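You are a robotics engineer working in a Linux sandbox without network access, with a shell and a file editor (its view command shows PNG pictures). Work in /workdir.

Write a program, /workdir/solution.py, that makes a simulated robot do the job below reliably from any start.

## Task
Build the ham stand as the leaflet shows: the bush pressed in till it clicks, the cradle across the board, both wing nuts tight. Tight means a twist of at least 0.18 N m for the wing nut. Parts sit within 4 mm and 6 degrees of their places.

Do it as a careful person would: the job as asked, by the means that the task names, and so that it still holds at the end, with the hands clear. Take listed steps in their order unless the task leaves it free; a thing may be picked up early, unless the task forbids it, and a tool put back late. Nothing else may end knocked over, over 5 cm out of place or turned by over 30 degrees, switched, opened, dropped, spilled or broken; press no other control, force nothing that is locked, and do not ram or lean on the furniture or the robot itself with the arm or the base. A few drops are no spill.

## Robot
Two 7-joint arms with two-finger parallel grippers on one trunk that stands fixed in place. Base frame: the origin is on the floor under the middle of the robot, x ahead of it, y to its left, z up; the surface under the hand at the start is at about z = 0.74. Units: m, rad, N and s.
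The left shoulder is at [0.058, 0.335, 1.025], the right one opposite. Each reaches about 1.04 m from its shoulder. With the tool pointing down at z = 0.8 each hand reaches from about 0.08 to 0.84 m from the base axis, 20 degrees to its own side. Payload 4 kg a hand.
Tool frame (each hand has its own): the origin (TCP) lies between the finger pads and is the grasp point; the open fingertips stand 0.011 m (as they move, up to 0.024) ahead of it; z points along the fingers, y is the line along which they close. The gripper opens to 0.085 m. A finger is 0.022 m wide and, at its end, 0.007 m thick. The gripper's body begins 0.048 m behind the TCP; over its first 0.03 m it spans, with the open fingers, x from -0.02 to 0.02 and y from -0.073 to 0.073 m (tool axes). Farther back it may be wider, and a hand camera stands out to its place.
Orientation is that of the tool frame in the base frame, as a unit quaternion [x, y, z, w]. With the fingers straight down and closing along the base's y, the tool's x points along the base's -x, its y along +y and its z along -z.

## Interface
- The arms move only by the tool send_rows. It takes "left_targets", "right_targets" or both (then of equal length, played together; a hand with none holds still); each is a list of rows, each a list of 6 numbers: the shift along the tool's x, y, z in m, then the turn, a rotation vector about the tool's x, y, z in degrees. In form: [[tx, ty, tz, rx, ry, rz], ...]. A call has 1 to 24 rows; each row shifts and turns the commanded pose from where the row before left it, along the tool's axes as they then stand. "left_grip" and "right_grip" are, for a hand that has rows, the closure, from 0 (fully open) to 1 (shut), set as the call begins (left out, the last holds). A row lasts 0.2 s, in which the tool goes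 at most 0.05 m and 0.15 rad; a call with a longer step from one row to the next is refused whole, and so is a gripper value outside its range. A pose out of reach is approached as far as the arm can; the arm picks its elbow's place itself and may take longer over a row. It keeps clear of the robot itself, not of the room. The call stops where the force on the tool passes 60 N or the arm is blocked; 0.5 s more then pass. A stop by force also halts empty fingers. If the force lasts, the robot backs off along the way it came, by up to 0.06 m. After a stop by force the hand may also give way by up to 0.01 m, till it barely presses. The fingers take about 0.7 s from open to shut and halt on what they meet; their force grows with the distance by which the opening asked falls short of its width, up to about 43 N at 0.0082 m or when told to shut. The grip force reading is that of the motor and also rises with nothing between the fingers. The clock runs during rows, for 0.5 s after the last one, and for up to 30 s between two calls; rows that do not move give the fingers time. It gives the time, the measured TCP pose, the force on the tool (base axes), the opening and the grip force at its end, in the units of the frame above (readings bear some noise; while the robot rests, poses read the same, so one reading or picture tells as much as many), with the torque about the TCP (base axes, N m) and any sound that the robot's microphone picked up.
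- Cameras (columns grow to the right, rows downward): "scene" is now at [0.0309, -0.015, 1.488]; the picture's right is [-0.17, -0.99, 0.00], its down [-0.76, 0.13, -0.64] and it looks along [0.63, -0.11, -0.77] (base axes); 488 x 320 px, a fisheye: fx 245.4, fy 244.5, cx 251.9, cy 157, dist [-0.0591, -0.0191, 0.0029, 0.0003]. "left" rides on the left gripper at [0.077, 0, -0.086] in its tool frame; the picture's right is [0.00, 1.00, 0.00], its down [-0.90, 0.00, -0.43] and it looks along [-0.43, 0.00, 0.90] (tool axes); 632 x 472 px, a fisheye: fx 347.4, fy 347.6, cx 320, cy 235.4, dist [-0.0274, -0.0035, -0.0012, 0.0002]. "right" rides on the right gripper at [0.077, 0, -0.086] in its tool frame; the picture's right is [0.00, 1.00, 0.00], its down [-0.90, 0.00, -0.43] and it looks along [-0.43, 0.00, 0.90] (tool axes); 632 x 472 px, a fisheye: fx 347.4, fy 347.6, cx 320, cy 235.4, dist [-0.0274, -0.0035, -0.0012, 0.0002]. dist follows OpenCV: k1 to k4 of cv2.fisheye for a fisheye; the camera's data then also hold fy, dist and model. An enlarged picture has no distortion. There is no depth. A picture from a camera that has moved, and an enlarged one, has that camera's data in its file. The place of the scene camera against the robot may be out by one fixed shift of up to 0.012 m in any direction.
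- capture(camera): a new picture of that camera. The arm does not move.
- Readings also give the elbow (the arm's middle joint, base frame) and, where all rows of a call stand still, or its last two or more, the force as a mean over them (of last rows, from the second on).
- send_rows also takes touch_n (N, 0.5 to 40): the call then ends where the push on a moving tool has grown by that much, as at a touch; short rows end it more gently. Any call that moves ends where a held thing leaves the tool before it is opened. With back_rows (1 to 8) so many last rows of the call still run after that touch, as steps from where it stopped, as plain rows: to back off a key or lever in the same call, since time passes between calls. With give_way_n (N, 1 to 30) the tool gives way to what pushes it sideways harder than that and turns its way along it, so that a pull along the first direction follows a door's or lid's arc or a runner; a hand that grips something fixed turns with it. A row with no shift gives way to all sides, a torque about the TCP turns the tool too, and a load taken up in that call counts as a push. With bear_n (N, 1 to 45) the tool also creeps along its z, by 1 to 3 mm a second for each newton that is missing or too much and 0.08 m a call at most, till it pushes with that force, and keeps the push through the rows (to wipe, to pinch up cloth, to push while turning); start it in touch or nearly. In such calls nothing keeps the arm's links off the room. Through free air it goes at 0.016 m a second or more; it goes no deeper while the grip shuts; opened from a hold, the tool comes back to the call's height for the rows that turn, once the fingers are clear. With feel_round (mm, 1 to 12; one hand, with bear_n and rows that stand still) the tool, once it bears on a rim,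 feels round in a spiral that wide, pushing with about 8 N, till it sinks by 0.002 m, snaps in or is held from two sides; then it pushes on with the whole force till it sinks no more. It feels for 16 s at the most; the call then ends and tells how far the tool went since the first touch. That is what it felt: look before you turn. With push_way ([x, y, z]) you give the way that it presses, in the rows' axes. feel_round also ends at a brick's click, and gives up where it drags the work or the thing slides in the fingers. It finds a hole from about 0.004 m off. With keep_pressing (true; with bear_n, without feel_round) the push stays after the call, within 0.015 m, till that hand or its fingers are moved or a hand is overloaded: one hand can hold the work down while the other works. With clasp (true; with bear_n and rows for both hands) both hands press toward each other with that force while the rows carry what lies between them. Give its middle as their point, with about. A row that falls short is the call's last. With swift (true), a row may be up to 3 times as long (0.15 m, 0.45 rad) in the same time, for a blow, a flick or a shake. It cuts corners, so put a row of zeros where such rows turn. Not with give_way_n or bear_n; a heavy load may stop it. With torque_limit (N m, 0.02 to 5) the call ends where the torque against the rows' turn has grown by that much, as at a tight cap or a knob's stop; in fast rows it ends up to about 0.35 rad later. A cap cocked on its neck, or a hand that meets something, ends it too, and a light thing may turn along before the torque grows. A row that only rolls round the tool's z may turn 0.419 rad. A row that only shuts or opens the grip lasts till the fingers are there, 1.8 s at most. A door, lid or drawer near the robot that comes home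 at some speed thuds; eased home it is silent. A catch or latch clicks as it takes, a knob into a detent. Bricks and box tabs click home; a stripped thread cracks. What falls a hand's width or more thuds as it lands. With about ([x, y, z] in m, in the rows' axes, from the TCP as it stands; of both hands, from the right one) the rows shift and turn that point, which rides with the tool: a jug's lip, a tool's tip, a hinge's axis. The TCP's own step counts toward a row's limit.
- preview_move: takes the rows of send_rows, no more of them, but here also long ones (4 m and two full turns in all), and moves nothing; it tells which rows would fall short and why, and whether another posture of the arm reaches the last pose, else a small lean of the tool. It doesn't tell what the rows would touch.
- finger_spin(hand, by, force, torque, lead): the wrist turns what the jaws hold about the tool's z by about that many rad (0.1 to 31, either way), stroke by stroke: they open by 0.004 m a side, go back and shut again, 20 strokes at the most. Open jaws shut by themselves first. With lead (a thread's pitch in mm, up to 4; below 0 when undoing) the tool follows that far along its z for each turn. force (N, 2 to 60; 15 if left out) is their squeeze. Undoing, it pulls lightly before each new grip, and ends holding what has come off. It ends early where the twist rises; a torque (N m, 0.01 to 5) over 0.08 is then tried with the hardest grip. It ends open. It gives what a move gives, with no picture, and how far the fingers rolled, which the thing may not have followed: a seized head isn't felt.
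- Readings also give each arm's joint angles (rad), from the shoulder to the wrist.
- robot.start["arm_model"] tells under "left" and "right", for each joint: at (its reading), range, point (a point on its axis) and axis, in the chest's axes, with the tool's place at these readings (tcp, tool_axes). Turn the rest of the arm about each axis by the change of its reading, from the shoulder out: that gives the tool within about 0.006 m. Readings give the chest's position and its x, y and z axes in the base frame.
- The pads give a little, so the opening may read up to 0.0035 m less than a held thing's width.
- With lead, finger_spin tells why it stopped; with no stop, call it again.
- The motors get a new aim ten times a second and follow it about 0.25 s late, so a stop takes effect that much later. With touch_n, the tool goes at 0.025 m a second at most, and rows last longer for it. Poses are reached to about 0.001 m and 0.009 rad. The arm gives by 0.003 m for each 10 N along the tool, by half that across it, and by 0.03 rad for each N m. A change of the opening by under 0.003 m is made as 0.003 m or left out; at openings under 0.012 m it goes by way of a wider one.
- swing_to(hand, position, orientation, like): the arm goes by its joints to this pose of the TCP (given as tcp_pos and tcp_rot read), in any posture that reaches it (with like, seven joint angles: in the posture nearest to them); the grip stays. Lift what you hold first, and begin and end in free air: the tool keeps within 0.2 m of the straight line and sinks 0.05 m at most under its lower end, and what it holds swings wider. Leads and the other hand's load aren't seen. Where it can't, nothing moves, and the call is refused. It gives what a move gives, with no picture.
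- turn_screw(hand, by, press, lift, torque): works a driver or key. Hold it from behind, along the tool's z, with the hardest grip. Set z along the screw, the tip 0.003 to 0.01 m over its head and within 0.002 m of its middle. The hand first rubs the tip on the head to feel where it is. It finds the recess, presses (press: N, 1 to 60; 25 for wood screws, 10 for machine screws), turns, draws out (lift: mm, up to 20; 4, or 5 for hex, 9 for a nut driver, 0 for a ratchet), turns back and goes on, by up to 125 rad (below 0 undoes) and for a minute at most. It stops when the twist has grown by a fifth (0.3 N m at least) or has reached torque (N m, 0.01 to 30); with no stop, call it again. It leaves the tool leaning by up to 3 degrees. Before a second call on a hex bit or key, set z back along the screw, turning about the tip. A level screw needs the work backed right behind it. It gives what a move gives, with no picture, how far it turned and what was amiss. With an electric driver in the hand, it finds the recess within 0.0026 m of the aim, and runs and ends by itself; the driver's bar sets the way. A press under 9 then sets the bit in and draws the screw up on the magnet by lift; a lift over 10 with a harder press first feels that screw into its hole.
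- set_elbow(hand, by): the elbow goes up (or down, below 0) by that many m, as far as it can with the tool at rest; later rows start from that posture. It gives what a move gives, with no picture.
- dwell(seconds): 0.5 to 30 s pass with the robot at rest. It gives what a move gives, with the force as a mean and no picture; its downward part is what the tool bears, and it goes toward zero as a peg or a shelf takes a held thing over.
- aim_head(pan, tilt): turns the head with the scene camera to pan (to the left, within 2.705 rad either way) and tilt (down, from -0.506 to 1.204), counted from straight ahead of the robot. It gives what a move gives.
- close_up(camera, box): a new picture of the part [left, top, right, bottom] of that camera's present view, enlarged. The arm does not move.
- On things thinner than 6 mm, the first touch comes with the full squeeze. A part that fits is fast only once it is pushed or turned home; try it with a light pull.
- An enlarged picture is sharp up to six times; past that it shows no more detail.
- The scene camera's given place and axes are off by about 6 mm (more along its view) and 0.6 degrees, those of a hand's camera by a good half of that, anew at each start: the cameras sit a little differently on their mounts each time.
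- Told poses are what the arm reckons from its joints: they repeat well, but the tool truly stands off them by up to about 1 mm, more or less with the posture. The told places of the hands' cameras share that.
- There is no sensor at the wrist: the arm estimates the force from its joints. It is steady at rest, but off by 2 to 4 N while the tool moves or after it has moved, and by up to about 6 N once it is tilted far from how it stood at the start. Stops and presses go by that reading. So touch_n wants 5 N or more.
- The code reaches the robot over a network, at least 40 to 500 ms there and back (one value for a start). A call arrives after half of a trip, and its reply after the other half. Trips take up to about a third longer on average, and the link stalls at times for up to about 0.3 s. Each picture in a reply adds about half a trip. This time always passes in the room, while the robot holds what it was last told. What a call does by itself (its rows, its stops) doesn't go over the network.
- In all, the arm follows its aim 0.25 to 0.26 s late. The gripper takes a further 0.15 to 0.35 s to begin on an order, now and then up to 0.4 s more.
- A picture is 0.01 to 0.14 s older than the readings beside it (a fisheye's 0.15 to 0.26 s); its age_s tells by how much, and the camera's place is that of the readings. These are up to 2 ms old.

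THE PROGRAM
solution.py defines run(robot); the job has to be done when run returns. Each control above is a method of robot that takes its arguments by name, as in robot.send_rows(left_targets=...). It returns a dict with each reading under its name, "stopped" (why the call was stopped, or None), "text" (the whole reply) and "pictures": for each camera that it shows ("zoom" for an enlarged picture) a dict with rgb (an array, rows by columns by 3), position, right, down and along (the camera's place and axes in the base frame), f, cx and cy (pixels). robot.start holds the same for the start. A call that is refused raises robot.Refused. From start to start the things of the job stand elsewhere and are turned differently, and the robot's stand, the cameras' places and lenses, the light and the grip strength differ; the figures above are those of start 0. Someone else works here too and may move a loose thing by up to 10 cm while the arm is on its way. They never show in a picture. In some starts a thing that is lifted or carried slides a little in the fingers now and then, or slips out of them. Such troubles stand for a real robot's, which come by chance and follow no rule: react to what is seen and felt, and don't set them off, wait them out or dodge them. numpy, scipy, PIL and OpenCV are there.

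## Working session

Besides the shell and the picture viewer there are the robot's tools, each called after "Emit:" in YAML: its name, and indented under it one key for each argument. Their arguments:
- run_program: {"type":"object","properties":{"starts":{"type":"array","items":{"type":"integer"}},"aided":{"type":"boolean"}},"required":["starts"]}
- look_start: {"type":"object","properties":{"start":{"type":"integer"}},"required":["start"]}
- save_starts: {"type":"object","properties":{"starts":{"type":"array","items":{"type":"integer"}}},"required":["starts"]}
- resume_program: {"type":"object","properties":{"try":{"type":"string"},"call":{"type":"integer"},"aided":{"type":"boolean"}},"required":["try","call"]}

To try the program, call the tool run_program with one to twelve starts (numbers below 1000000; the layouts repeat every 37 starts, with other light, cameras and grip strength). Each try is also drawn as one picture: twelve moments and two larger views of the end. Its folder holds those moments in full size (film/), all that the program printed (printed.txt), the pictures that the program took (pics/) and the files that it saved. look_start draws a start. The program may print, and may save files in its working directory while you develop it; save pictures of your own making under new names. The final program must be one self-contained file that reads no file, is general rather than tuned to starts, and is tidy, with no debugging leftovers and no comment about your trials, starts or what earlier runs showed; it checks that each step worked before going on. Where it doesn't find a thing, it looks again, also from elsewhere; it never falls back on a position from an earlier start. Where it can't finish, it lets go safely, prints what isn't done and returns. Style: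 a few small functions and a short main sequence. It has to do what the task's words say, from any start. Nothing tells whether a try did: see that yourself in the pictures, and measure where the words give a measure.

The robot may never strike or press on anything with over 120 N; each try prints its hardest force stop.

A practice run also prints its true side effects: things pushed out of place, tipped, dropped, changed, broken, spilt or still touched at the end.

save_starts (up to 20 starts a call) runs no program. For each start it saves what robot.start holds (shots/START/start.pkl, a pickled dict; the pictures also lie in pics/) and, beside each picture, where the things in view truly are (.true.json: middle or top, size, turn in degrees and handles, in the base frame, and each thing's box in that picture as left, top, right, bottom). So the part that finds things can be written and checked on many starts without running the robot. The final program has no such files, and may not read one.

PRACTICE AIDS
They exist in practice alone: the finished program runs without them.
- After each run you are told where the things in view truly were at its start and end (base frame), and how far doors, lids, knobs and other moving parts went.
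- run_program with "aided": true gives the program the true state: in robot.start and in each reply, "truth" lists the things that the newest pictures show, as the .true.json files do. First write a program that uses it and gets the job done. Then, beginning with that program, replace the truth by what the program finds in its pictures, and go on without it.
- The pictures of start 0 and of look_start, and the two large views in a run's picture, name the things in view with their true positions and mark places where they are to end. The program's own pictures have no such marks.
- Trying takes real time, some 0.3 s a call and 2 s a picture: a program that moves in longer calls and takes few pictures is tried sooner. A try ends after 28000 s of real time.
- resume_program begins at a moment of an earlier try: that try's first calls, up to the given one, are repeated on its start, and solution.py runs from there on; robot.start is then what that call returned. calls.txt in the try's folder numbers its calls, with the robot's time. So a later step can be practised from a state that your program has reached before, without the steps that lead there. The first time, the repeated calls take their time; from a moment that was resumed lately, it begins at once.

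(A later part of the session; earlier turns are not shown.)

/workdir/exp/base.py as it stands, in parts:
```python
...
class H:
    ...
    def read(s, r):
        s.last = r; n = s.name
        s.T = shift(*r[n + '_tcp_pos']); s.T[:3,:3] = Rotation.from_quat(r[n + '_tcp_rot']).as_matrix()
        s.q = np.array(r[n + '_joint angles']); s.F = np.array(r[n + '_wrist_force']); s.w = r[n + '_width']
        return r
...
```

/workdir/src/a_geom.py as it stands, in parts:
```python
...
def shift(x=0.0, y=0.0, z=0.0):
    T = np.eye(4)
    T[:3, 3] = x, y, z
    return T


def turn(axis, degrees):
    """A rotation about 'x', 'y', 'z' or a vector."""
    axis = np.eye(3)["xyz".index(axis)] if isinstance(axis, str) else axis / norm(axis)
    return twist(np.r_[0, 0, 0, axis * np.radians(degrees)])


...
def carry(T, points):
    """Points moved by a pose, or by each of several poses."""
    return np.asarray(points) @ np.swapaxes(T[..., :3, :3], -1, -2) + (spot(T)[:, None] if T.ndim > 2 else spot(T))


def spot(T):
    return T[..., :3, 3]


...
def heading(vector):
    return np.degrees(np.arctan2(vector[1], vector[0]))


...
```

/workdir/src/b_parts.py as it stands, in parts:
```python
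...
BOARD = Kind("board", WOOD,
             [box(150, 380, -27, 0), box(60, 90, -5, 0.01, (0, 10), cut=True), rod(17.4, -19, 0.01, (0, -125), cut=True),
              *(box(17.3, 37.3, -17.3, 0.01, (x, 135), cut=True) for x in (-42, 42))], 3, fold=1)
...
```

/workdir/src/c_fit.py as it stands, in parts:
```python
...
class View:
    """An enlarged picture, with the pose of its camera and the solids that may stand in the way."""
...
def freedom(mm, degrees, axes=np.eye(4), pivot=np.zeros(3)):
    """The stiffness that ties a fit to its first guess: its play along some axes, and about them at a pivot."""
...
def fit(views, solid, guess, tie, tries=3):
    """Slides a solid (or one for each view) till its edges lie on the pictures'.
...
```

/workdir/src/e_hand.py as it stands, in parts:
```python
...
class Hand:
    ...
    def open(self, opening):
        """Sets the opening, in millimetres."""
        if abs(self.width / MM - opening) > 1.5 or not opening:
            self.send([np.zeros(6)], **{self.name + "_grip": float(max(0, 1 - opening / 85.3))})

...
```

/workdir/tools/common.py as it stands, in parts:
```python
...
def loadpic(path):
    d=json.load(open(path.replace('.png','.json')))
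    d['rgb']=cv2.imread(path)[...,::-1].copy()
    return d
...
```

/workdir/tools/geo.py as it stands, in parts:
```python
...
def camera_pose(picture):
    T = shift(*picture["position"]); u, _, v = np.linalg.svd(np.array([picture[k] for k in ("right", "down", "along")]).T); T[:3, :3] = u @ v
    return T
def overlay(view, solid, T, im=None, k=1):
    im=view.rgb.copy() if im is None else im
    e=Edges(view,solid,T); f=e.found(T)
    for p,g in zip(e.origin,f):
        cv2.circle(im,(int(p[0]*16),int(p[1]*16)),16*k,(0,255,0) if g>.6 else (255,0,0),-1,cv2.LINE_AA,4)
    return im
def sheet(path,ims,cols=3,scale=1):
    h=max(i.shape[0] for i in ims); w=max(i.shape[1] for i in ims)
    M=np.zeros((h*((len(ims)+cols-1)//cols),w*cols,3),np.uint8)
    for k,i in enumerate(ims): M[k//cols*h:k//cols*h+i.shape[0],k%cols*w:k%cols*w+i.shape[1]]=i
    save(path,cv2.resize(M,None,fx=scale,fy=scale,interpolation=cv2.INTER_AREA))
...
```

```bash
cd /workdir; cat src/c_fit.py; cat exp/dev.py
```

```text
# ---------------------------------------------------------------- pictures

def sectors(directions):
    """Which of eight ways each line runs."""
    return np.round(np.arctan2(directions[:, 1], directions[:, 0]) * 8 / np.pi).astype(int) % 8


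def edge_layers(dx, dy):
    """Where a picture with these gradients has a crisp edge (0 to 1), for each of the eight ways."""
    xx, xy, yy = (np.einsum("ijk,ijk->ij", a, b) for a, b in ((dx, dx), (dx, dy), (dy, dy)))
    ways = np.arange(8, dtype=np.float32) * np.pi / 8
    along = [np.sqrt(np.abs(xx * c * c + xy * (2 * c * s) + yy * s * s)) for c, s in zip(np.cos(ways), np.sin(ways))]
    slopes = [np.maximum(along[k - 4] - along[k], 0) for k in range(8)]
    crisp = [np.maximum(slope - 0.7 * cv2.blur(slope, (7, 7)), 0) for slope in slopes]
    return [cv2.dilate(slope / (slope + 0.2), np.ones((3, 3), np.uint8)) for slope in crisp]


def hidden(points, eye, shapes):
    """Which points are hidden from the eye by some solids at their poses."""
    gone = np.zeros(len(points), bool)
    for solid, T in shapes:
        gone[~gone] = solid.hides(carry(inv(T), points[~gone]), carry(inv(T), eye))
    return gone


class View:
    """An enlarged picture, with the pose of its camera and the solids that may stand in the way."""

    def __init__(self, picture, pose, blockers=()):
        self.rgb, self.f = picture["rgb"], picture["f"]
        self.centre = np.array([picture["cx"], picture["cy"]])
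        self.pose, self.blockers = pose, list(blockers)
        self.tone = cv2.GaussianBlur(np.sqrt(self.rgb.astype(np.float32) + 8), (0, 0), 1.0)

    @lru_cache(12)
    def layers(self, shrink):
        """The edges of each direction in a shrunken copy."""
        dy, dx = np.gradient(cv2.resize(self.tone, None, fx=shrink, fy=shrink, interpolation=cv2.INTER_AREA), axis=(0, 1))
        return np.array([cv2.blur(layer, (3, 3)) for layer in edge_layers(dx, dy)])

    def pixels(self, points):
        local = carry(inv(self.pose), points)
        return self.f * local[..., :2] / np.maximum(local[..., 2:], 0.01) + self.centre

    def shows(self, pixels, margin=3):
        return np.all((pixels > margin) & (pixels < np.array(self.rgb.shape[1::-1]) - 1 - margin), -1)

    def sample(self, image, pixels):
        pixels = pixels.astype(np.float32)
        return cv2.remap(image, pixels[..., 0], pixels[..., 1], cv2.INTER_LINEAR, borderMode=cv2.BORDER_REPLICATE)

    def tint(self, kind, T):
        """How well the top of a thing at a pose shows in its own tint (0 to 1)."""
        points = kind.top(T)
        shown = self.shows(self.pixels(points)) & ~hidden(points, spot(self.pose), self.blockers)
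        return np.mean(shown * tinted(self.sample(self.tone, self.pixels(points)[None]), kind.tint))

    def cover(self, shapes):
        """The part of the picture that some solids take up (0 or 1)."""
        mask = np.zeros(self.rgb.shape[:2], np.float32)
        for solid, T in shapes:
            pixels = self.pixels(carry(T, solid.skin))
            mask[tuple(pixels[self.shows(pixels)].astype(int).T[::-1])] = 1
        return cv2.morphologyEx(mask, cv2.MORPH_CLOSE, np.ones((5, 5), np.uint8))

    def scale(self, point):
        """Pixels to the metre at a point."""
        return self.f / max(carry(inv(self.pose), point)[2], 0.01)


class Edges:
    """The edges of a solid that a view should show, and the picture's contrast across each."""

    def __init__(self, view, solid, T):
        eye = spot(view.pose)
        points, tangents = solid.seen_from(carry(inv(T), eye))
        keep = view.shows(view.pixels(carry(T, points)))
        self.framed = keep.sum()
        others = [(shape, place) for shape, place in view.blockers
                  if shape is not solid or norm(spot(place) - spot(T)) > solid.size / 4]
        keep[keep] = ~hidden(carry(T, points[keep]), eye, others)
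        self.view, self.points = view, points[keep]
        self.scale = view.scale(carry(T, self.points.mean(0) if keep.any() else solid.middle))
        self.origin = view.pixels(carry(T, self.points))
        along = view.pixels(carry(T, self.points + tangents[keep] * MM)) - self.origin
        along /= norm(along, axis=1)[:, None] + 1e-9
        self.across = np.c_[-along[:, 1], along[:, 0]]
        span = min(int(1.5 * MM * self.scale), 50) + 6
        self.steps = np.arange(-span, span + 1.0)
        self.contrast = self.profile(along) if len(self.points) else np.zeros((0, len(self.steps)))

    def profile(self, along):
        grid = self.origin[:, None] + self.across[:, None] * self.steps[:, None]
        tone = sum(self.view.sample(self.view.tone, grid + k * along[:, None]) for k in (-2, 0, 2)) / 3
        slope = norm(np.gradient(tone, axis=1), axis=2)
        crisp = np.maximum(slope - cv2.blur(slope, (11, 1)), 0)
        return crisp / (crisp + 0.25)

    def scores(self, poses, cell):
        """Roughly how well the picture has the edges where each of many poses puts them."""
        if not len(self.points):
            return np.zeros(len(poses))
        shrink = min(1, 2 ** (np.round(-2 * np.log2(cell * self.scale)) / 2))
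        layers = self.view.layers(shrink)
        points, across = thinned(self.points, 100), thinned(self.across, 100)
        pixels = self.view.pixels(carry(poses.astype(np.float32), points.astype(np.float32)))
        column, row = np.clip((pixels + 0.5) * shrink, 0, np.array(layers.shape[:0:-1]) - 1).astype(int).T
        return layers[sectors(across[:, ::-1] * [1, -1])[:, None], row, column].mean(0)

    def offsets(self, T):
        return np.sum((self.view.pixels(carry(T, self.points)) - self.origin) * self.across, 1)

    def pulls(self, T, width):
        """How far each edge wants to go (m), how surely, and how a shift and turn of T would move it."""
        gaps = self.steps - self.offsets(T)[:, None]
        weight = self.contrast ** 3 * np.exp(-0.5 * (gaps / max(width * self.scale, 1.3)) ** 2)
        total = weight.sum(1) + 1e-9
        world = carry(T, self.points)
        local = carry(inv(self.view.pose), world)
        slope = np.c_[self.across, -np.sum(self.across * local[:, :2], 1) / local[:, 2]] / local[:, 2:]
        slope = slope @ self.view.pose[:3, :3].T * self.view.f / self.scale
        return ((weight * gaps).sum(1) / total / self.scale, total / (total + 0.1),
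                np.c_[slope, np.cross(world - spot(T), slope)])

    def found(self, T, width=0.3 * MM):
        """For each edge, how clearly the picture has it where T puts it (0 to 1)."""
        near = np.abs(self.steps - self.offsets(T)[:, None]) <= max(width * self.scale, 1.0)
        return np.minimum((self.contrast * near).max(1, initial=0) * 2, 1)


def freedom(mm, degrees, axes=np.eye(4), pivot=np.zeros(3)):
    """The stiffness that ties a fit to its first guess: its play along some axes, and about them at a pivot."""
    play = np.r_[np.broadcast_to(mm, 3) * MM, np.radians(np.broadcast_to(degrees, 3))]
    lever = np.eye(6)
    lever[:3, 3:] = np.cross(pivot, np.eye(3))
    lever = np.kron(np.eye(2), axes[:3, :3].T) @ lever
    return lever.T @ np.diag(play ** -2.0) @ lever


Fit = namedtuple("Fit", "pose match evidence")


def nudged(T, six):
    return at(spot(T) + six[:3], twist(six) @ T)


def sweep(edges, guess, tie, seed):
    """The likeliest pose within the play of a tie, found by trying many, ever closer round the best."""
    spread, dice, best = np.linalg.cholesky(inv(tie)), np.random.default_rng(seed), np.zeros((1, 6))
    for scatter, cell, count in ((1, 0.8 * MM, 2500), (0.3, 0.45 * MM, 1200), (0.12, 0.25 * MM, 600)):
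        tries = best[dice.integers(len(best), size=count)] + scatter * dice.standard_normal((count, 6))
        moves = tries @ spread.T
        poses = np.tile(guess, (count, 1, 1))
        poses[:, :3, :3] = Rotation.from_rotvec(moves[:, 3:]).as_matrix() @ guess[:3, :3]
        poses[:, :3, 3] += moves[:, :3]
        scores = np.mean([e.scores(poses, cell) for e in edges], 0) - 0.002 * np.sum(tries ** 2, 1)
        best = tries[np.argsort(-scores)[:25]]
    return poses[scores.argmax()]


def refine(edges, T, guess, tie):
    for width in np.geomspace(0.6 * MM, 0.15 * MM, 8):
        stiffness, force = tie.copy(), -tie @ np.r_[spot(T) - spot(guess), untwist(T @ inv(guess))[3:]]
        for e in edges:
            gap, sure, lever = e.pulls(T, width)
            weight = sure * 12 / max(len(gap), 40) / max(width / 2, 0.15 * MM, 0.5 / e.scale) ** 2
            stiffness += lever.T @ (lever * weight[:, None])
            force += lever.T @ (weight * gap)
        T = nudged(T, np.linalg.solve(stiffness, force))
    found = np.concatenate([e.found(T) for e in edges])
    return Fit(T, found.sum() / max(len(found), 25, 0.25 * sum(e.framed for e in edges)), np.sum(found - 0.4))


def fit(views, solid, guess, tie, tries=3):
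    """Slides a solid (or one for each view) till its edges lie on the pictures'.

    Gives its pose, the share of its edges that are found, and how much speaks for it in all.
    """
    def edges(T):
        return [Edges(view, shape, T) for view, shape in zip(views, solid if isinstance(solid, list) else [solid] * 2)]

    first = edges(guess)
    starts = [sweep(first, guess, tie, seed) for seed in range(tries)]
    return max((refine(edges(T), T, guess, tie) for T in starts), key=lambda found: found.evidence)


def best_fit(views, solid, guesses, tie):
    return max((fit(views, solid, guess, tie) for guess in guesses), key=lambda found: found.evidence)


def weakest(views, solid, T):
    """The share of a solid's edges that is found in the direction in which the pictures have the fewest."""
    edges = [Edges(view, solid, T) for view in views]
    shares = [np.linalg.solve(e.across.T @ e.across + np.eye(2), e.across.T * e.found(T) @ e.across) for e in edges]
    return np.average(np.linalg.eigvals(shares).real.min(1), weights=[len(e.points) + 1 for e in edges])


# ---------------------------------------------------------------- searching a picture

class Chart:
    """A view seen from straight above, as level slices that tell where it has edges of each direction, or a tint."""

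    def __init__(self, view, centre, half, cell):
        self.view, self.centre, self.cell, self.count = view, centre, cell, int(half / cell)
        ticks = np.arange(-self.count, self.count + 1) * cell
        self.grid = centre + np.stack(np.meshgrid(ticks, ticks, 0, indexing="ij"), -1)[:, :, 0]
        self.tone = cv2.GaussianBlur(view.tone, (0, 0), max(0.5 * cell * view.scale(centre), 0.5))

    @lru_cache(20)
    def slice(self, level):
        """The tones at a level, and the edges of each direction."""
        pixels = self.view.pixels(self.grid + level * 2 * self.cell * UP)
        tone, shown = self.view.sample(self.tone, pixels), self.view.shows(pixels)[..., None]
        return tone, edge_layers(*(slope * shown for slope in np.gradient(tone, axis=(0, 1))))

    def marks(self, kind, T):
        """The row, column, level and layer of 90 edges of a thing (layers 0 to 7) and 24 spots on its top (layer 8)."""
        eye = spot(self.view.pose) - self.centre
        points, tangents = (thinned(column, 90) for column in kind.solid.seen_from(carry(inv(T), eye)))
        points, tangents = carry(T, points), tangents @ T[:3, :3].T
        tangents -= (points - eye) * tangents[:, 2:] / (points - eye)[:, 2:]
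        cells = np.round(np.vstack([points, kind.top(T)]) / self.cell / [1, 1, 2]).astype(int)
        return np.c_[cells, np.r_[sectors(tangents), [8] * 24]]

    def scores(self, kind, poses, margin):
        """How well a kind's edges and tint match for each shift of each pose over the chart, short of a margin."""
        size = 2 * (self.count - margin) + 1
        marks = np.array([self.marks(kind, T) for T in poses]) + [margin, margin, 0, 0]
        sums = np.zeros((len(poses), 2, size, size), np.float32)
        for level in np.unique(marks[..., 2]):
            tone, edges = self.slice(level)
            layers = [*edges, tinted(tone, kind.tint)]
            for n, m in np.argwhere(marks[..., 2] == level):
                i, j, _, layer = marks[n, m]
                sums[n, layer // 8] += layers[layer][i:i + size, j:j + size]
        return (edges / 90 * (0.5 + tints / 48) for edges, tints in sums)

    def search(self, kind, poses, count, cover):
        """The likeliest places on the chart, off a cover, for a thing in any of some poses over the origin."""
        margin = int(norm(carry(poses, kind.solid.points)[..., :2], axis=2).max() / self.cell) + 2
        peaks, chosen, places = [], [], self.grid[margin:-margin, margin:-margin]
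        free = 1 - 0.7 * self.view.sample(cover, self.view.pixels(places + carry(poses[0], kind.solid.middle)))
        for T, scores in zip(poses, self.scores(kind, poses, margin)):
            scores *= free
            tops = np.argwhere(scores == cv2.dilate(scores, np.ones((13, 13), np.uint8)))
            for i, j in tops[np.argsort(-scores[tuple(tops.T)])[:count]]:
                peaks.append((scores[i, j], shift(*places[i, j]) @ T))
        for _, T in sorted(peaks, key=lambda peak: -peak[0]):
            middle = carry(T, kind.solid.middle)
            if len(chosen) < count and all(norm(middle - carry(C, kind.solid.middle)) > 6 * self.cell or kind.skew(T, C) > 25
                                           for C in chosen):
                chosen.append(T)
        return chosen


def tinted(tone, tint):
    """How well tones keep to a tint (0 to 1): to bounds on the logarithms of red and of blue over green."""
    hue = 2 * np.log(tone[..., ::2] / tone[..., 1:2])
    return np.clip(1 + np.minimum(hue - np.float32(tint[::2]), np.float32(tint[1::2]) - hue).min(-1) / 0.08, 0, 1)


def spy(chart, kind, lays, count, play, known=()):
    """The best sightings of a kind on a chart, off some known solids, as their worth (0 to 1) and pose, the best first."""
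    view, sightings = chart.view, []
    for guess in [guess for poses in lays for guess in chart.search(kind, poses, count, view.cover(known))]:
        T, match, _ = fit([view], kind.solid, guess, freedom(play, (1, 1, 3), pivot=guess[:3, :3] @ kind.solid.middle), 1)
        sightings.append((match * (0.5 + 0.5 * view.tint(kind, T)), T))
    return sorted(sightings, key=lambda sighting: -sighting[0])


# ================= development harness (never in the final program)
import pickle, os, time, traceback
np.set_printoptions(suppress=True, linewidth=160, precision=2)
LOG = open('log.txt', 'w'); COUNT = [0, 0.0]; NPIC = [0]
def log(*a): print('[%d %.0fs]' % tuple(COUNT), *[('%.2f' % x if isinstance(x, float) else x) for x in a], file=LOG, flush=True)
def six(T):
    u = untwist(T); return np.round(np.r_[u[:3] * 1000, np.degrees(u[3:])], 2)
def trace(tag, *a):
    if a and isinstance(a[0], list) and a[0] and isinstance(a[0][0], View):
        views, solid, T, match, guess = a[:5]
        NPIC[0] += 1; ims = []
        for v in views:
            im = v.rgb.copy(); e = Edges(v, solid, T)
            for p, g in zip(e.origin, e.found(T)):
                cv2.circle(im, (int(p[0] * 16), int(p[1] * 16)), 18, (0, 255, 0) if g > .6 else (255, 0, 0), -1, cv2.LINE_AA, 4)
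            ims.append(cv2.resize(im, (632, 632)))
        cv2.imwrite('v%03d_%s.jpg' % (NPIC[0], tag), np.hstack(ims)[..., ::-1])
        names = {id(k.solid): k.name for k in globals().values() if isinstance(k, Kind)}
        pickle.dump(dict(tag=tag, kind=names.get(id(solid)), T=T, guess=guess, match=match, views=[dict(jpg=cv2.imencode('.png', v.rgb)[1], f=v.f, centre=v.centre, pose=v.pose,
            blockers=[(names.get(id(s), 'body' if s is PALM else 'BODY' if s is BODY else round(2 * (s.high[1] * 1000 - 36))), P) for s, P in v.blockers]) for v in views]), open('v%03d.pkl' % NPIC[0], 'wb'))
        m = solid.middle
        log('v%03d' % NPIC[0], tag, names.get(id(solid)), 'match %.2f' % match, 'moved', (carry(T, m) - carry(guess, m)) * 1000, six(T @ inv(guess))[3:], 'at', np.round(spot(T) * 1000, 1), *a[5:])
    else:
        log(tag, *a)
class Proxy:
    def __init__(s, robot): s.r = robot; s.start = robot.start; s.Refused = robot.Refused
    def __getattr__(s, name):
        def call(**k):
            try: r = getattr(s.r, name)(**k)
            except s.r.Refused as e:
                log('REFUSED', name, str(e)[:300]); raise
            COUNT[0] += 1; COUNT[1] = r.get('clock', COUNT[1])
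            snd = [l for l in r['text'].split('\n') if 'sound' in l.lower() or 'heard' in l.lower()]
            if snd: log('   SOUND', snd)
            if r.get('stopped') and 'as much as was asked' not in r['stopped']: log('   STOP', name, r['stopped'])
            return r
        return call
def save_state(bench, tag):
    hs = [dict(mount=h.mount, stand=h.stand, drift=h.drift, pose=h.pose, angles=h.angles, width=h.width, load=bench.parts.index(h.load) if h.load else None, in_hand=h.in_hand) for h in bench.hands]
    pickle.dump(dict(start=bench.first, count=list(COUNT), hands=hs, things=[(t.pose, t.seated, t.fast) for t in bench.things]), open('state_%d.pkl' % COUNT[0], 'wb'))
    log('STATE', tag, rss(), 'cpu %.0f' % time.process_time())
def load_state(robot, path):
    st = pickle.load(open(path, 'rb')); now = robot.start; robot.start = st['start']
    bench = Bench(robot); bench.first = st['start']; COUNT[:] = st['count']
    now = robot.dwell(seconds=0.5)
    for h, s in zip(bench.hands, st['hands']):
        h.mount = s['mount']; h.stand = s.get('stand'); h.drift = s.get('drift', np.eye(4)); h.in_hand = s['in_hand']; h.load = None if s['load'] is None else bench.parts[s['load']]; h.note(now)
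    for t, (p, f, *g) in zip(bench.things, st['things']): t.pose, t.seated, t.fast = p, f, g[0] if g else t.fast or f
    return bench
```

```bash
cd /workdir; cat tools/geo.py; cat src/a_geom.py | sed -n 1,120p
```

```text
import sys, time, pickle, glob; sys.path.insert(0,'/workdir/tools')
from common import loadpic, save, load
for _f in sorted(glob.glob('/workdir/src/[a-y]_*.py')): exec(compile(open(_f).read(),_f,'exec'))
np.set_printoptions(suppress=True,linewidth=160,precision=3)
def camera_pose(picture):
    T = shift(*picture["position"]); u, _, v = np.linalg.svd(np.array([picture[k] for k in ("right", "down", "along")]).T); T[:3, :3] = u @ v
    return T
def overlay(view, solid, T, im=None, k=1):
    im=view.rgb.copy() if im is None else im
    e=Edges(view,solid,T); f=e.found(T)
    for p,g in zip(e.origin,f):
        cv2.circle(im,(int(p[0]*16),int(p[1]*16)),16*k,(0,255,0) if g>.6 else (255,0,0),-1,cv2.LINE_AA,4)
    return im
def sheet(path,ims,cols=3,scale=1):
    h=max(i.shape[0] for i in ims); w=max(i.shape[1] for i in ims)
    M=np.zeros((h*((len(ims)+cols-1)//cols),w*cols,3),np.uint8)
    for k,i in enumerate(ims): M[k//cols*h:k//cols*h+i.shape[0],k%cols*w:k%cols*w+i.shape[1]]=i
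    save(path,cv2.resize(M,None,fx=scale,fy=scale,interpolation=cv2.INTER_AREA))
def six(T): 
    u=untwist(T); return np.round(np.r_[u[:3]*1000,np.degrees(u[3:])],2)
def shape_fit(make,params,views,poses,tie,fixed=(),rounds=4,reach=2*MM):
    """joint Gauss-Newton over shape parameters; views is a list of view groups, each group with its own pose"""
    from scipy.spatial import cKDTree
    params=dict(params); poses=list(poses); guess=list(poses)
    names=[k for k in params if k not in fixed]
    for it in range(rounds):
        S=make(**params)
        poses=[fit(vs,S,T,tie)[0] for vs,T,g in zip(views,poses,guess)]
        alt=[make(**{**params,k:params[k]+0.04}) for k in names]
        A=np.eye(len(names))/ (2.0)**2; b=np.zeros(len(names))
        for vs,T,g in zip(views,poses,guess):
            Hpp=tie.copy(); Hps=0; Hss=0; bs=0; bp=np.zeros(6)
            for v in vs:
                e=Edges(v,S,T); gap,sure,lever=e.pulls(T,max(reach/2*0.55**it,0.2*MM))
                idx=cKDTree(S.points).query(e.points)[1]; cols=[]
                for a in alt:
                    d,j=cKDTree(np.c_[a.points,np.abs(a.tangents)*3*MM]).query(np.c_[e.points,np.abs(S.tangents[idx])*3*MM])
                    dp=a.points[j]-e.points; t=S.tangents[idx]; dp-=t*np.sum(dp*t,1)[:,None]
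                    dp[norm(dp,axis=1)>0.1*MM]=0
                    cols.append(np.sum((dp@T[:3,:3].T)*lever[:,:3],1)/0.04)
                Js=np.array(cols).T; w=sure*40/max(len(gap),40)/(0.15*MM)**2
                Hpp=Hpp+lever.T@(lever*w[:,None]); Hps=Hps+lever.T@(Js*w[:,None]); Hss=Hss+Js.T@(Js*w[:,None])
                bp=bp+lever.T@(w*gap); bs=bs+Js.T@(w*gap)
            A+=Hss-Hps.T@np.linalg.solve(Hpp,Hps); b+=bs-Hps.T@np.linalg.solve(Hpp,bp)
        d=np.linalg.solve(A,b); sd=np.sqrt(np.diag(inv(A)))
        for k,x in zip(names,d): params[k]+=x
    print({k:'%.2f±%.2f'%(params[k],s) for k,s in zip(names,sd)})
    S=make(**params)
    res=[fit(vs,S,T,tie) for vs,T,g in zip(views,poses,guess)]
    for r,g in zip(res,guess): print('   match %.2f'%r[1],'d',np.round((spot(r[0])-spot(g))*1000,1),np.round(np.degrees(untwist(r[0]@inv(g))[3:]),2))
    return [overlay(v,S,r[0]) for vs,r in zip(views,res) for v in vs]
KINDS={k.name:k for k in list(globals().values()) if isinstance(k,Kind)}
def reload_views(path):
    d=pickle.load(open(path,'rb')); vs=[]
    for v in d['views']:
        bl=[(KINDS[n].solid if n in KINDS else PALM if n=='body' else BODY if n=='BODY' else fingers(n),P) for n,P in v['blockers']]
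        vs.append(View(dict(rgb=cv2.imdecode(v['jpg'],1),f=v['f'],cx=v['centre'][0],cy=v['centre'][1]),v['pose'],bl))
    return d,vs

def trace(*a): pass
def state(run,n):
    st=pickle.load(open(glob.glob('/workdir/runs/%s*/state_%d.pkl'%(run,n))[0],'rb'))
    class R: Refused=KeyError
    r=R(); r.start=st['start']; bench=Bench(r)
    for h,s in zip(bench.hands,st['hands']): h.mount,h.pose,h.angles,h.width=s['mount'],s['pose'],s['angles'],s['width']
    for t,(p,f,g) in zip(bench.things,st['things']): t.pose,t.seated,t.fast=p,f,g
    return bench
"""Builds the ham stand of the leaflet with two arms.

Every part is a small solid model. The hand cameras find a part by matching the model's edges,
once before it is taken and again in the fingers, and each fit is felt and then looked at.
Lengths are metres, except in the part drawings, which are millimetres.
"""
import heapq
from collections import namedtuple
from contextlib import suppress
from functools import cached_property, lru_cache
from itertools import product

import cv2
import numpy as np
from scipy import ndimage
from scipy.spatial.transform import Rotation

MM = 0.001
UP = np.array([0.0, 0.0, 1.0])
inv, norm = np.linalg.inv, np.linalg.norm


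# ---------------------------------------------------------------- poses

def shift(x=0.0, y=0.0, z=0.0):
    T = np.eye(4)
    T[:3, 3] = x, y, z
    return T


def turn(axis, degrees):
    """A rotation about 'x', 'y', 'z' or a vector."""
    axis = np.eye(3)["xyz".index(axis)] if isinstance(axis, str) else axis / norm(axis)
    return twist(np.r_[0, 0, 0, axis * np.radians(degrees)])


def twist(six):
    T = shift(*six[:3])
    T[:3, :3] = cv2.Rodrigues(np.array(six[3:], float))[0]
    return T


def untwist(T):
    return np.r_[T[:3, 3], Rotation.from_matrix(T[:3, :3]).as_rotvec()]


def carry(T, points):
    """Points moved by a pose, or by each of several poses."""
    return np.asarray(points) @ np.swapaxes(T[..., :3, :3], -1, -2) + (spot(T)[:, None] if T.ndim > 2 else spot(T))


def spot(T):
    return T[..., :3, 3]


def at(point, T):
    """The orientation of T at another point."""
    moved = T.copy()
    moved[:3, 3] = point
    return moved


def raised(T, height):
    return shift(z=height) @ T


def angle(a, b):
    return np.degrees(np.arccos(np.clip(a @ b / norm(a) / norm(b), -1, 1)))


def swivel(A, B):
    """The angle between two orientations, in degrees."""
    return np.degrees(np.arccos(np.clip((np.sum(A[:3, :3] * B[:3, :3]) - 1) / 2, -1, 1)))


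def between(A, B, part):
    return at(spot(A) + part * (spot(B) - spot(A)), A @ twist(part * untwist(inv(A) @ B)))


def levelled(T, rest):
    """The orientation nearest to T's in which a thing lies the same way up as in a rest."""
    up = T[:3, :3] @ rest[2, :3]
    return at(spot(T), turn(np.cross(up, UP) + 1e-12, angle(up, UP)) @ T)


def thinned(rows, count):
    return rows[np.linspace(0, len(rows) - 1, count).astype(int)]


def heading(vector):
    return np.degrees(np.arctan2(vector[1], vector[0]))


# ---------------------------------------------------------------- solids

class Prism:
    """A convex outline drawn out along an axis, added to a solid or cut from it."""

    def __init__(self, outline, low, high, axis="z", cut=False, taper=1.0):
        outline = np.array(outline, float)
        middle = outline.mean(0)
        order = {"z": [0, 1, 2], "x": [2, 0, 1], "y": [0, 2, 1]}[axis]
        ends = [(outline, low), (middle + (outline - middle) * taper, high)]
        self.rings = [np.c_[ring, np.full(len(ring), level)][:, order] * MM for ring, level in ends]
        a, b = self.rings
        along = np.eye(3)["xyz".index(axis)]
        normals = np.vstack([np.cross(np.roll(a, -1, 0) - a, b - a), along, along])
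        anchors = np.vstack([a, a[0], b[0]])
        outward = np.sign(np.sum(normals * (anchors - np.vstack([a, b]).mean(0)), 1))
        self.normals = normals * (outward / norm(normals, axis=1))[:, None]
        self.offsets = np.sum(self.normals * anchors, 1)
        self.bounds = np.vstack([a, b]).min(0), np.vstack([a, b]).max(0)
        self.cut = cut

    def holds(self, points):
        near = np.all((points >= self.bounds[0]) & (points <= self.bounds[1]), 1)
        near[near] = np.all(points[near] @ self.normals.T <= self.offsets, 1)
        return near

    def lines(self):
```

```bash
cd /workdir; cat > /tmp/m.py <<'E'
exec(open('/workdir/tools/geo.py').read())
def V(n):
    p=loadpic('/workdir/runs/078_start35/pics/%d_zoom'%n); return View(p,camera_pose(p))
import inspect,common; print(inspect.getsource(common.loadpic))
E
python3 /tmp/m.py; cat tools/mock.py | head -120; cat tools/fuzz.py
```

```text
def loadpic(path):
    d=json.load(open(path.replace('.png','.json')))
    d['rgb']=cv2.imread(path)[...,::-1].copy()
    return d

"""dev: runs the planning side on a perfect kinematic robot. mock.py [-v] starts..."""
exec(open('/workdir/tools/geo.py').read()); exec(open('/workdir/tools/truth.py').read())
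import traceback
VERB = '-v' in sys.argv; CLOCK = [0.0]; NOTES = []
def trace(tag, *a):
    if tag in ('plan', 'noway', 'TROUBLE', 'SHORT', 'WEAK') or VERB and tag in ('vantage', 'route'):
        NOTES.append(tag + ' ' + ' '.join(('%.1f' % x if isinstance(x, float) else str(x)) for x in a))
class R:
    Refused = KeyError
    def preview_move(s, **k): return dict(text='')
def six(T): return 0
def _place(self, pose, angles=None):
    if angles is None:
        q, c = self.arm.postures(pose[None]); d = np.abs(q[0] - self.angles).sum(1); angles = q[0, d.argmin()]
        if norm(spot(self.arm.tool_pose(angles[None])[0]) - spot(pose)) > 0.02 or np.any(angles < self.arm.limits[:, 0]) or np.any(angles > self.arm.limits[:, 1]):
            trace('SHORT', self.name, np.round(angles, 2))
    self.force = 0; self.pose, self.angles, self.reply = pose, angles, dict(stopped=None, text='')
    if self.load: self.load.pose = self.pose @ self.in_hand
def _send(self, rows, **o):
    for r in rows: _place(self, self.pose @ twist(r))
    CLOCK[0] += 0.8 + 0.2 * len(rows)
    if 'bear_n' in o: self.heard += 'snap'
    self.force = 0
def _swing(self, st):
    CLOCK[0] += 1.6 + 3 * np.abs(st.angles - self.angles).max(); _place(self, st.pose, st.angles); return True
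WIDTH = [0]
def _open(self, opening):
    self.width = (opening or WIDTH[0]) * MM; WIDTH[0] = 0 if not opening else WIDTH[0]; CLOCK[0] += 1
class V:
    def __init__(s, pose, blockers): s.pose, s.blockers = pose, list(blockers)
def _view(self, points, blockers=(), widest=330):
    CLOCK[0] += 1.2; return V(self.pose @ self.mount, [(self.fingers, self.pose), (PALM, self.pose), *blockers])
Hand.send, Hand.swing, Hand.open, Hand.view, Hand.settle = _send, _swing, _open, _view, lambda self: None
def fit(views, solid, guess, tie, tries=0):
    n = []
    for v in views:
        p, _ = solid.seen_from(carry(inv(guess), spot(v.pose))); p = carry(guess, p)
        others = [(s, T) for s, T in v.blockers if s is not solid or norm(spot(T) - spot(guess)) > solid.size / 4]
        n.append((~hidden(p, spot(v.pose), others)).sum() / len(p))
    name = [k for k in KINDS if KINDS[k].solid is solid][0]
    if min(n) < 0.09 and tries < 6: trace('WEAK', name, np.round(n, 2))
    return Fit(guess, 0.9, 50)
def measure(views, kind, guess, relief):
    if len(views) < 2: trace('WEAK', kind.name, 'one view')
    return fit(views, kind.solid, guess, None)
def weakest(*a): return 1
_pick = pick
def pick(bench, move):
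    WIDTH[0] = move.thing.kind.grips[1][move.grip]; return _pick(bench, move)
def identify(views, kind, guess, relief): return measure(views, kind, guess, relief)
def screw_down(bench, nut):
    hand, midway = upright_over(bench, carry(nut.pose, FORK_DEPTH * UP), FORK)
    bench.make_way(hand); hand.open(FORK)
    hand.reach(backed(midway, LIFT), bench.relief(hand), [midway @ turn("z", roll) for roll in np.linspace(-STROKE, STROKE, 11)])
    if angle(midway[:3, 2], -UP) > 13: trace('WEAK', 'fork', hand.name, angle(midway[:3, 2], -UP))
    nut.fast = True
FLOOR = [0]
_peck, _set_down = peck, set_down
def peck(hand, seat, tries): FLOOR[0] = seat[2, 3]; return _peck(hand, seat, tries)
def set_down(bench, hand, pose): FLOOR[0] = pose[2, 3]; return _set_down(bench, hand, pose)
def lower(hand, level, force, pace=0):
    hand.glide(raised(hand.pose, max(level, FLOOR[0]) - hand.load.pose[2, 3])); return hand.load.pose[2, 3] - level
def find_parts(*a): raise RuntimeError('lost')
if 'screw_on' not in globals():
    def screw_on(*a): pass
def setup(s):
    st, ts = load(s); r = R(); r.start = st; bench = Bench(r)
    for k, p in truth_things(ts):
        [t for t in bench.things if t.kind is k and t.pose is None][0].pose = p
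    x, y = spot(bench.board.pose)[:2]
    bench.leaflet.pose = shift(x + 0.28, y, TABLE)
    return bench
def play(s, change=None):
    bench = setup(s); CLOCK[0] = 0; t0 = time.time(); print('start', s, spot(bench.board.pose), flush=True)
    if change: change(bench)
    for hand in bench.hands: hand.park(bench.relief(hand))
    for thing in bench.parts:
        NOTES.clear(); t1, c1 = time.time(), CLOCK[0]
        try:
            if thing.pose is None: raise RuntimeError('not in truth')
            for _ in range(6):
                if not thing.done: advance(bench, thing)
            bad = not thing.done
        except Exception as e:
            NOTES.append('FAIL %r' % e); bad = True
            if VERB: traceback.print_exc(limit=-3)
        if bad:
            for h in bench.hands: h.load = None; _place(h, h.home, h.arm.posture([h.home], h.angles)[0])
            thing.pose, thing.seated, thing.fast = bench.board.pose @ thing.seat, True, True
        if VERB or bad or any(not n.startswith('plan') for n in NOTES) or len(NOTES) > 2:
            print('  %-8s %3.0fs cpu %.0f |' % (thing.kind.name, CLOCK[0] - c1, time.time() - t1), ' | '.join(NOTES).replace('plan ' + thing.kind.name, ''), flush=True)
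    print('  total %.0f s, cpu %.0f' % (CLOCK[0], time.time() - t0))
if __name__ == '__main__':
    for s in [int(a) for a in sys.argv[1:] if a != '-v']: play(s)
"""dev: fuzz.py first_seed count: the whole build loop on the mock with jitter and refusals"""
exec(open('/workdir/tools/mock.py').read().split("if __name__")[0])
RNG = [None]; LOGS = []
def trace(tag, *a):
    if tag in ('noway', 'TROUBLE', 'SHORT', 'wriggle', 'escape', 'ease', 'plan'):
        LOGS.append(tag + ' ' + ' '.join(('%.1f' % x if isinstance(x, float) else str(x)) for x in a))
def _swing(self, st):
    flip = st.angles[5] * self.angles[5] < 0
    key = hash((SEED, tuple(np.round(st.angles / 0.4)), tuple(np.round(self.angles / 0.4)))) % 1000 / 1000
    if key < (0.43 if flip else 0.03): return False
    CLOCK[0] += 1.6 + 3 * np.abs(st.angles - self.angles).max()
    _place(self, nudged(st.pose, RNG[0].normal(0, 1, 6) * np.repeat([0.0007, 0.004], 3)), st.angles + RNG[0].normal(0, 0.02, 7)); return True
Hand.swing = _swing
def _preview(s, **k): return dict(text='fall short' if RNG[0].random() < 0.3 else '')
R.preview_move = _preview
def print_(*a, **k): pass
first, count = int(sys.argv[1]), int(sys.argv[2]); say = print
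for SEED in range(first, first + count):
    RNG[0] = rng = np.random.default_rng(SEED); s = SEED % 26; bench = setup(s); bench.stocked = True
    if any(p.pose is None for p in bench.parts): say('seed', SEED, 'incomplete truth'); continue
    c = spot(bench.board.pose); G = shift(*rng.uniform(-1, 1, 2) * [0.02, 0.03])
    for tray in bench.trays:
        if tray.pose is None: continue
        m = spot(tray.pose).copy(); H = shift(*rng.uniform(-0.012, 0.012, 2)) @ shift(*m) @ turn('z', rng.uniform(-3, 3)) @ shift(*-m)
        for t in [p for p in bench.parts if abs(p.middle[1] - m[1]) < 0.2] + [tray]: t.pose = H @ t.pose
    for p in bench.parts:
        if p.kind in BATTENS: bench.battens[p.kind].pose = shift(*p.middle[:2], TRAY_FLOOR) @ turn("z", heading(p.pose[:3, 0]))
        if p.kind is CRADLE and p.pose[2, 2] > 0.9: bench.holder.pose = p.pose @ shift(z=-2 * MM)
    for t in bench.things:
        if t.pose is not None: t.pose = G @ t.pose
    LOGS.clear(); CLOCK[0] = 0; t0 = time.time()
    for hand in bench.hands: hand.park(bench.relief(hand))
    print = print_
    build(bench)
    print = say
    odd = [l for l in LOGS if not l.startswith('plan')]
    say('seed', SEED, 'layout', s, 'board', spot(bench.board.pose)[:2], 'clock %.0f cpu %.0f' % (CLOCK[0], time.time() - t0), 'moves', len(LOGS) - len(odd), 'UNDONE' * bool(bench.undone), [p.kind.name for p in bench.undone] or '', flush=True)
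    last = ''
    for l in LOGS:
        if l.startswith('plan'): last = l
        else:
            if last: say('     ', last); last = ''
            say('        ', l[:170], flush=True)
```

```bash
cd /workdir; cat > /tmp/m.py <<'E'
exec(open('/workdir/tools/geo.py').read())
def V(n):
    p=loadpic('/workdir/runs/078_start35/pics/%d_zoom.png'%n); return View(p,camera_pose(p))
B0=shift(.625,.02,.767)@turn('z',0)
ims=[]
def bf(ns,guess,mm=12,deg=3):
    vs=[V(n) for n in ns]
    r=max((fit(vs,BOARD.solid,shift(dx,dy)@guess@turn('z',a),freedom((mm,mm,1),(.05,.05,deg)),2) for dx in (-.015,0,.015) for dy in (0,.015,.03) for a in (-4,0,4)),key=lambda f:f.evidence)
    print(ns,'%.2f'%r.match,spot(r.pose),heading(r.pose[:3,0]), carry(r.pose,[0,.135,0]))
    ims.extend(overlay(v,BOARD.solid,r.pose,k=2) for v in vs); return r.pose
for ns in ([432,435],[501,504],[516,519],[539],[563],[567,570],[610],[625],[636]): bf(ns,B0,6,2)
sheet('/workdir/view/a.png',ims,5,0.6)
E
python3 /tmp/m.py
```

```text
[432, 435] 0.76 [0.624 0.02  0.769] 0.07911050551597626 [0.623 0.155 0.769]
[501, 504] 0.51 [0.623 0.017 0.769] -0.2661857305645059 [0.624 0.152 0.769]
[516, 519] 0.47 [0.624 0.017 0.769] -0.14704400901787112 [0.624 0.152 0.769]
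[539] 0.74 [0.625 0.047 0.768] -4.689295951203876 [0.636 0.181 0.769]
[563] 0.67 [0.628 0.047 0.768] -4.351570387967717 [0.638 0.182 0.768]
[567, 570] 0.49 [0.623 0.047 0.769] -5.35191678996859 [0.636 0.182 0.769]
[610] 0.62 [0.625 0.049 0.766] -4.320817707605697 [0.636 0.184 0.766]
[625] 0.70 [0.627 0.048 0.766] -4.640194527291342 [0.638 0.182 0.766]
[636] 0.69 [0.627 0.047 0.766] -4.744424218327076 [0.638 0.181 0.766]
```

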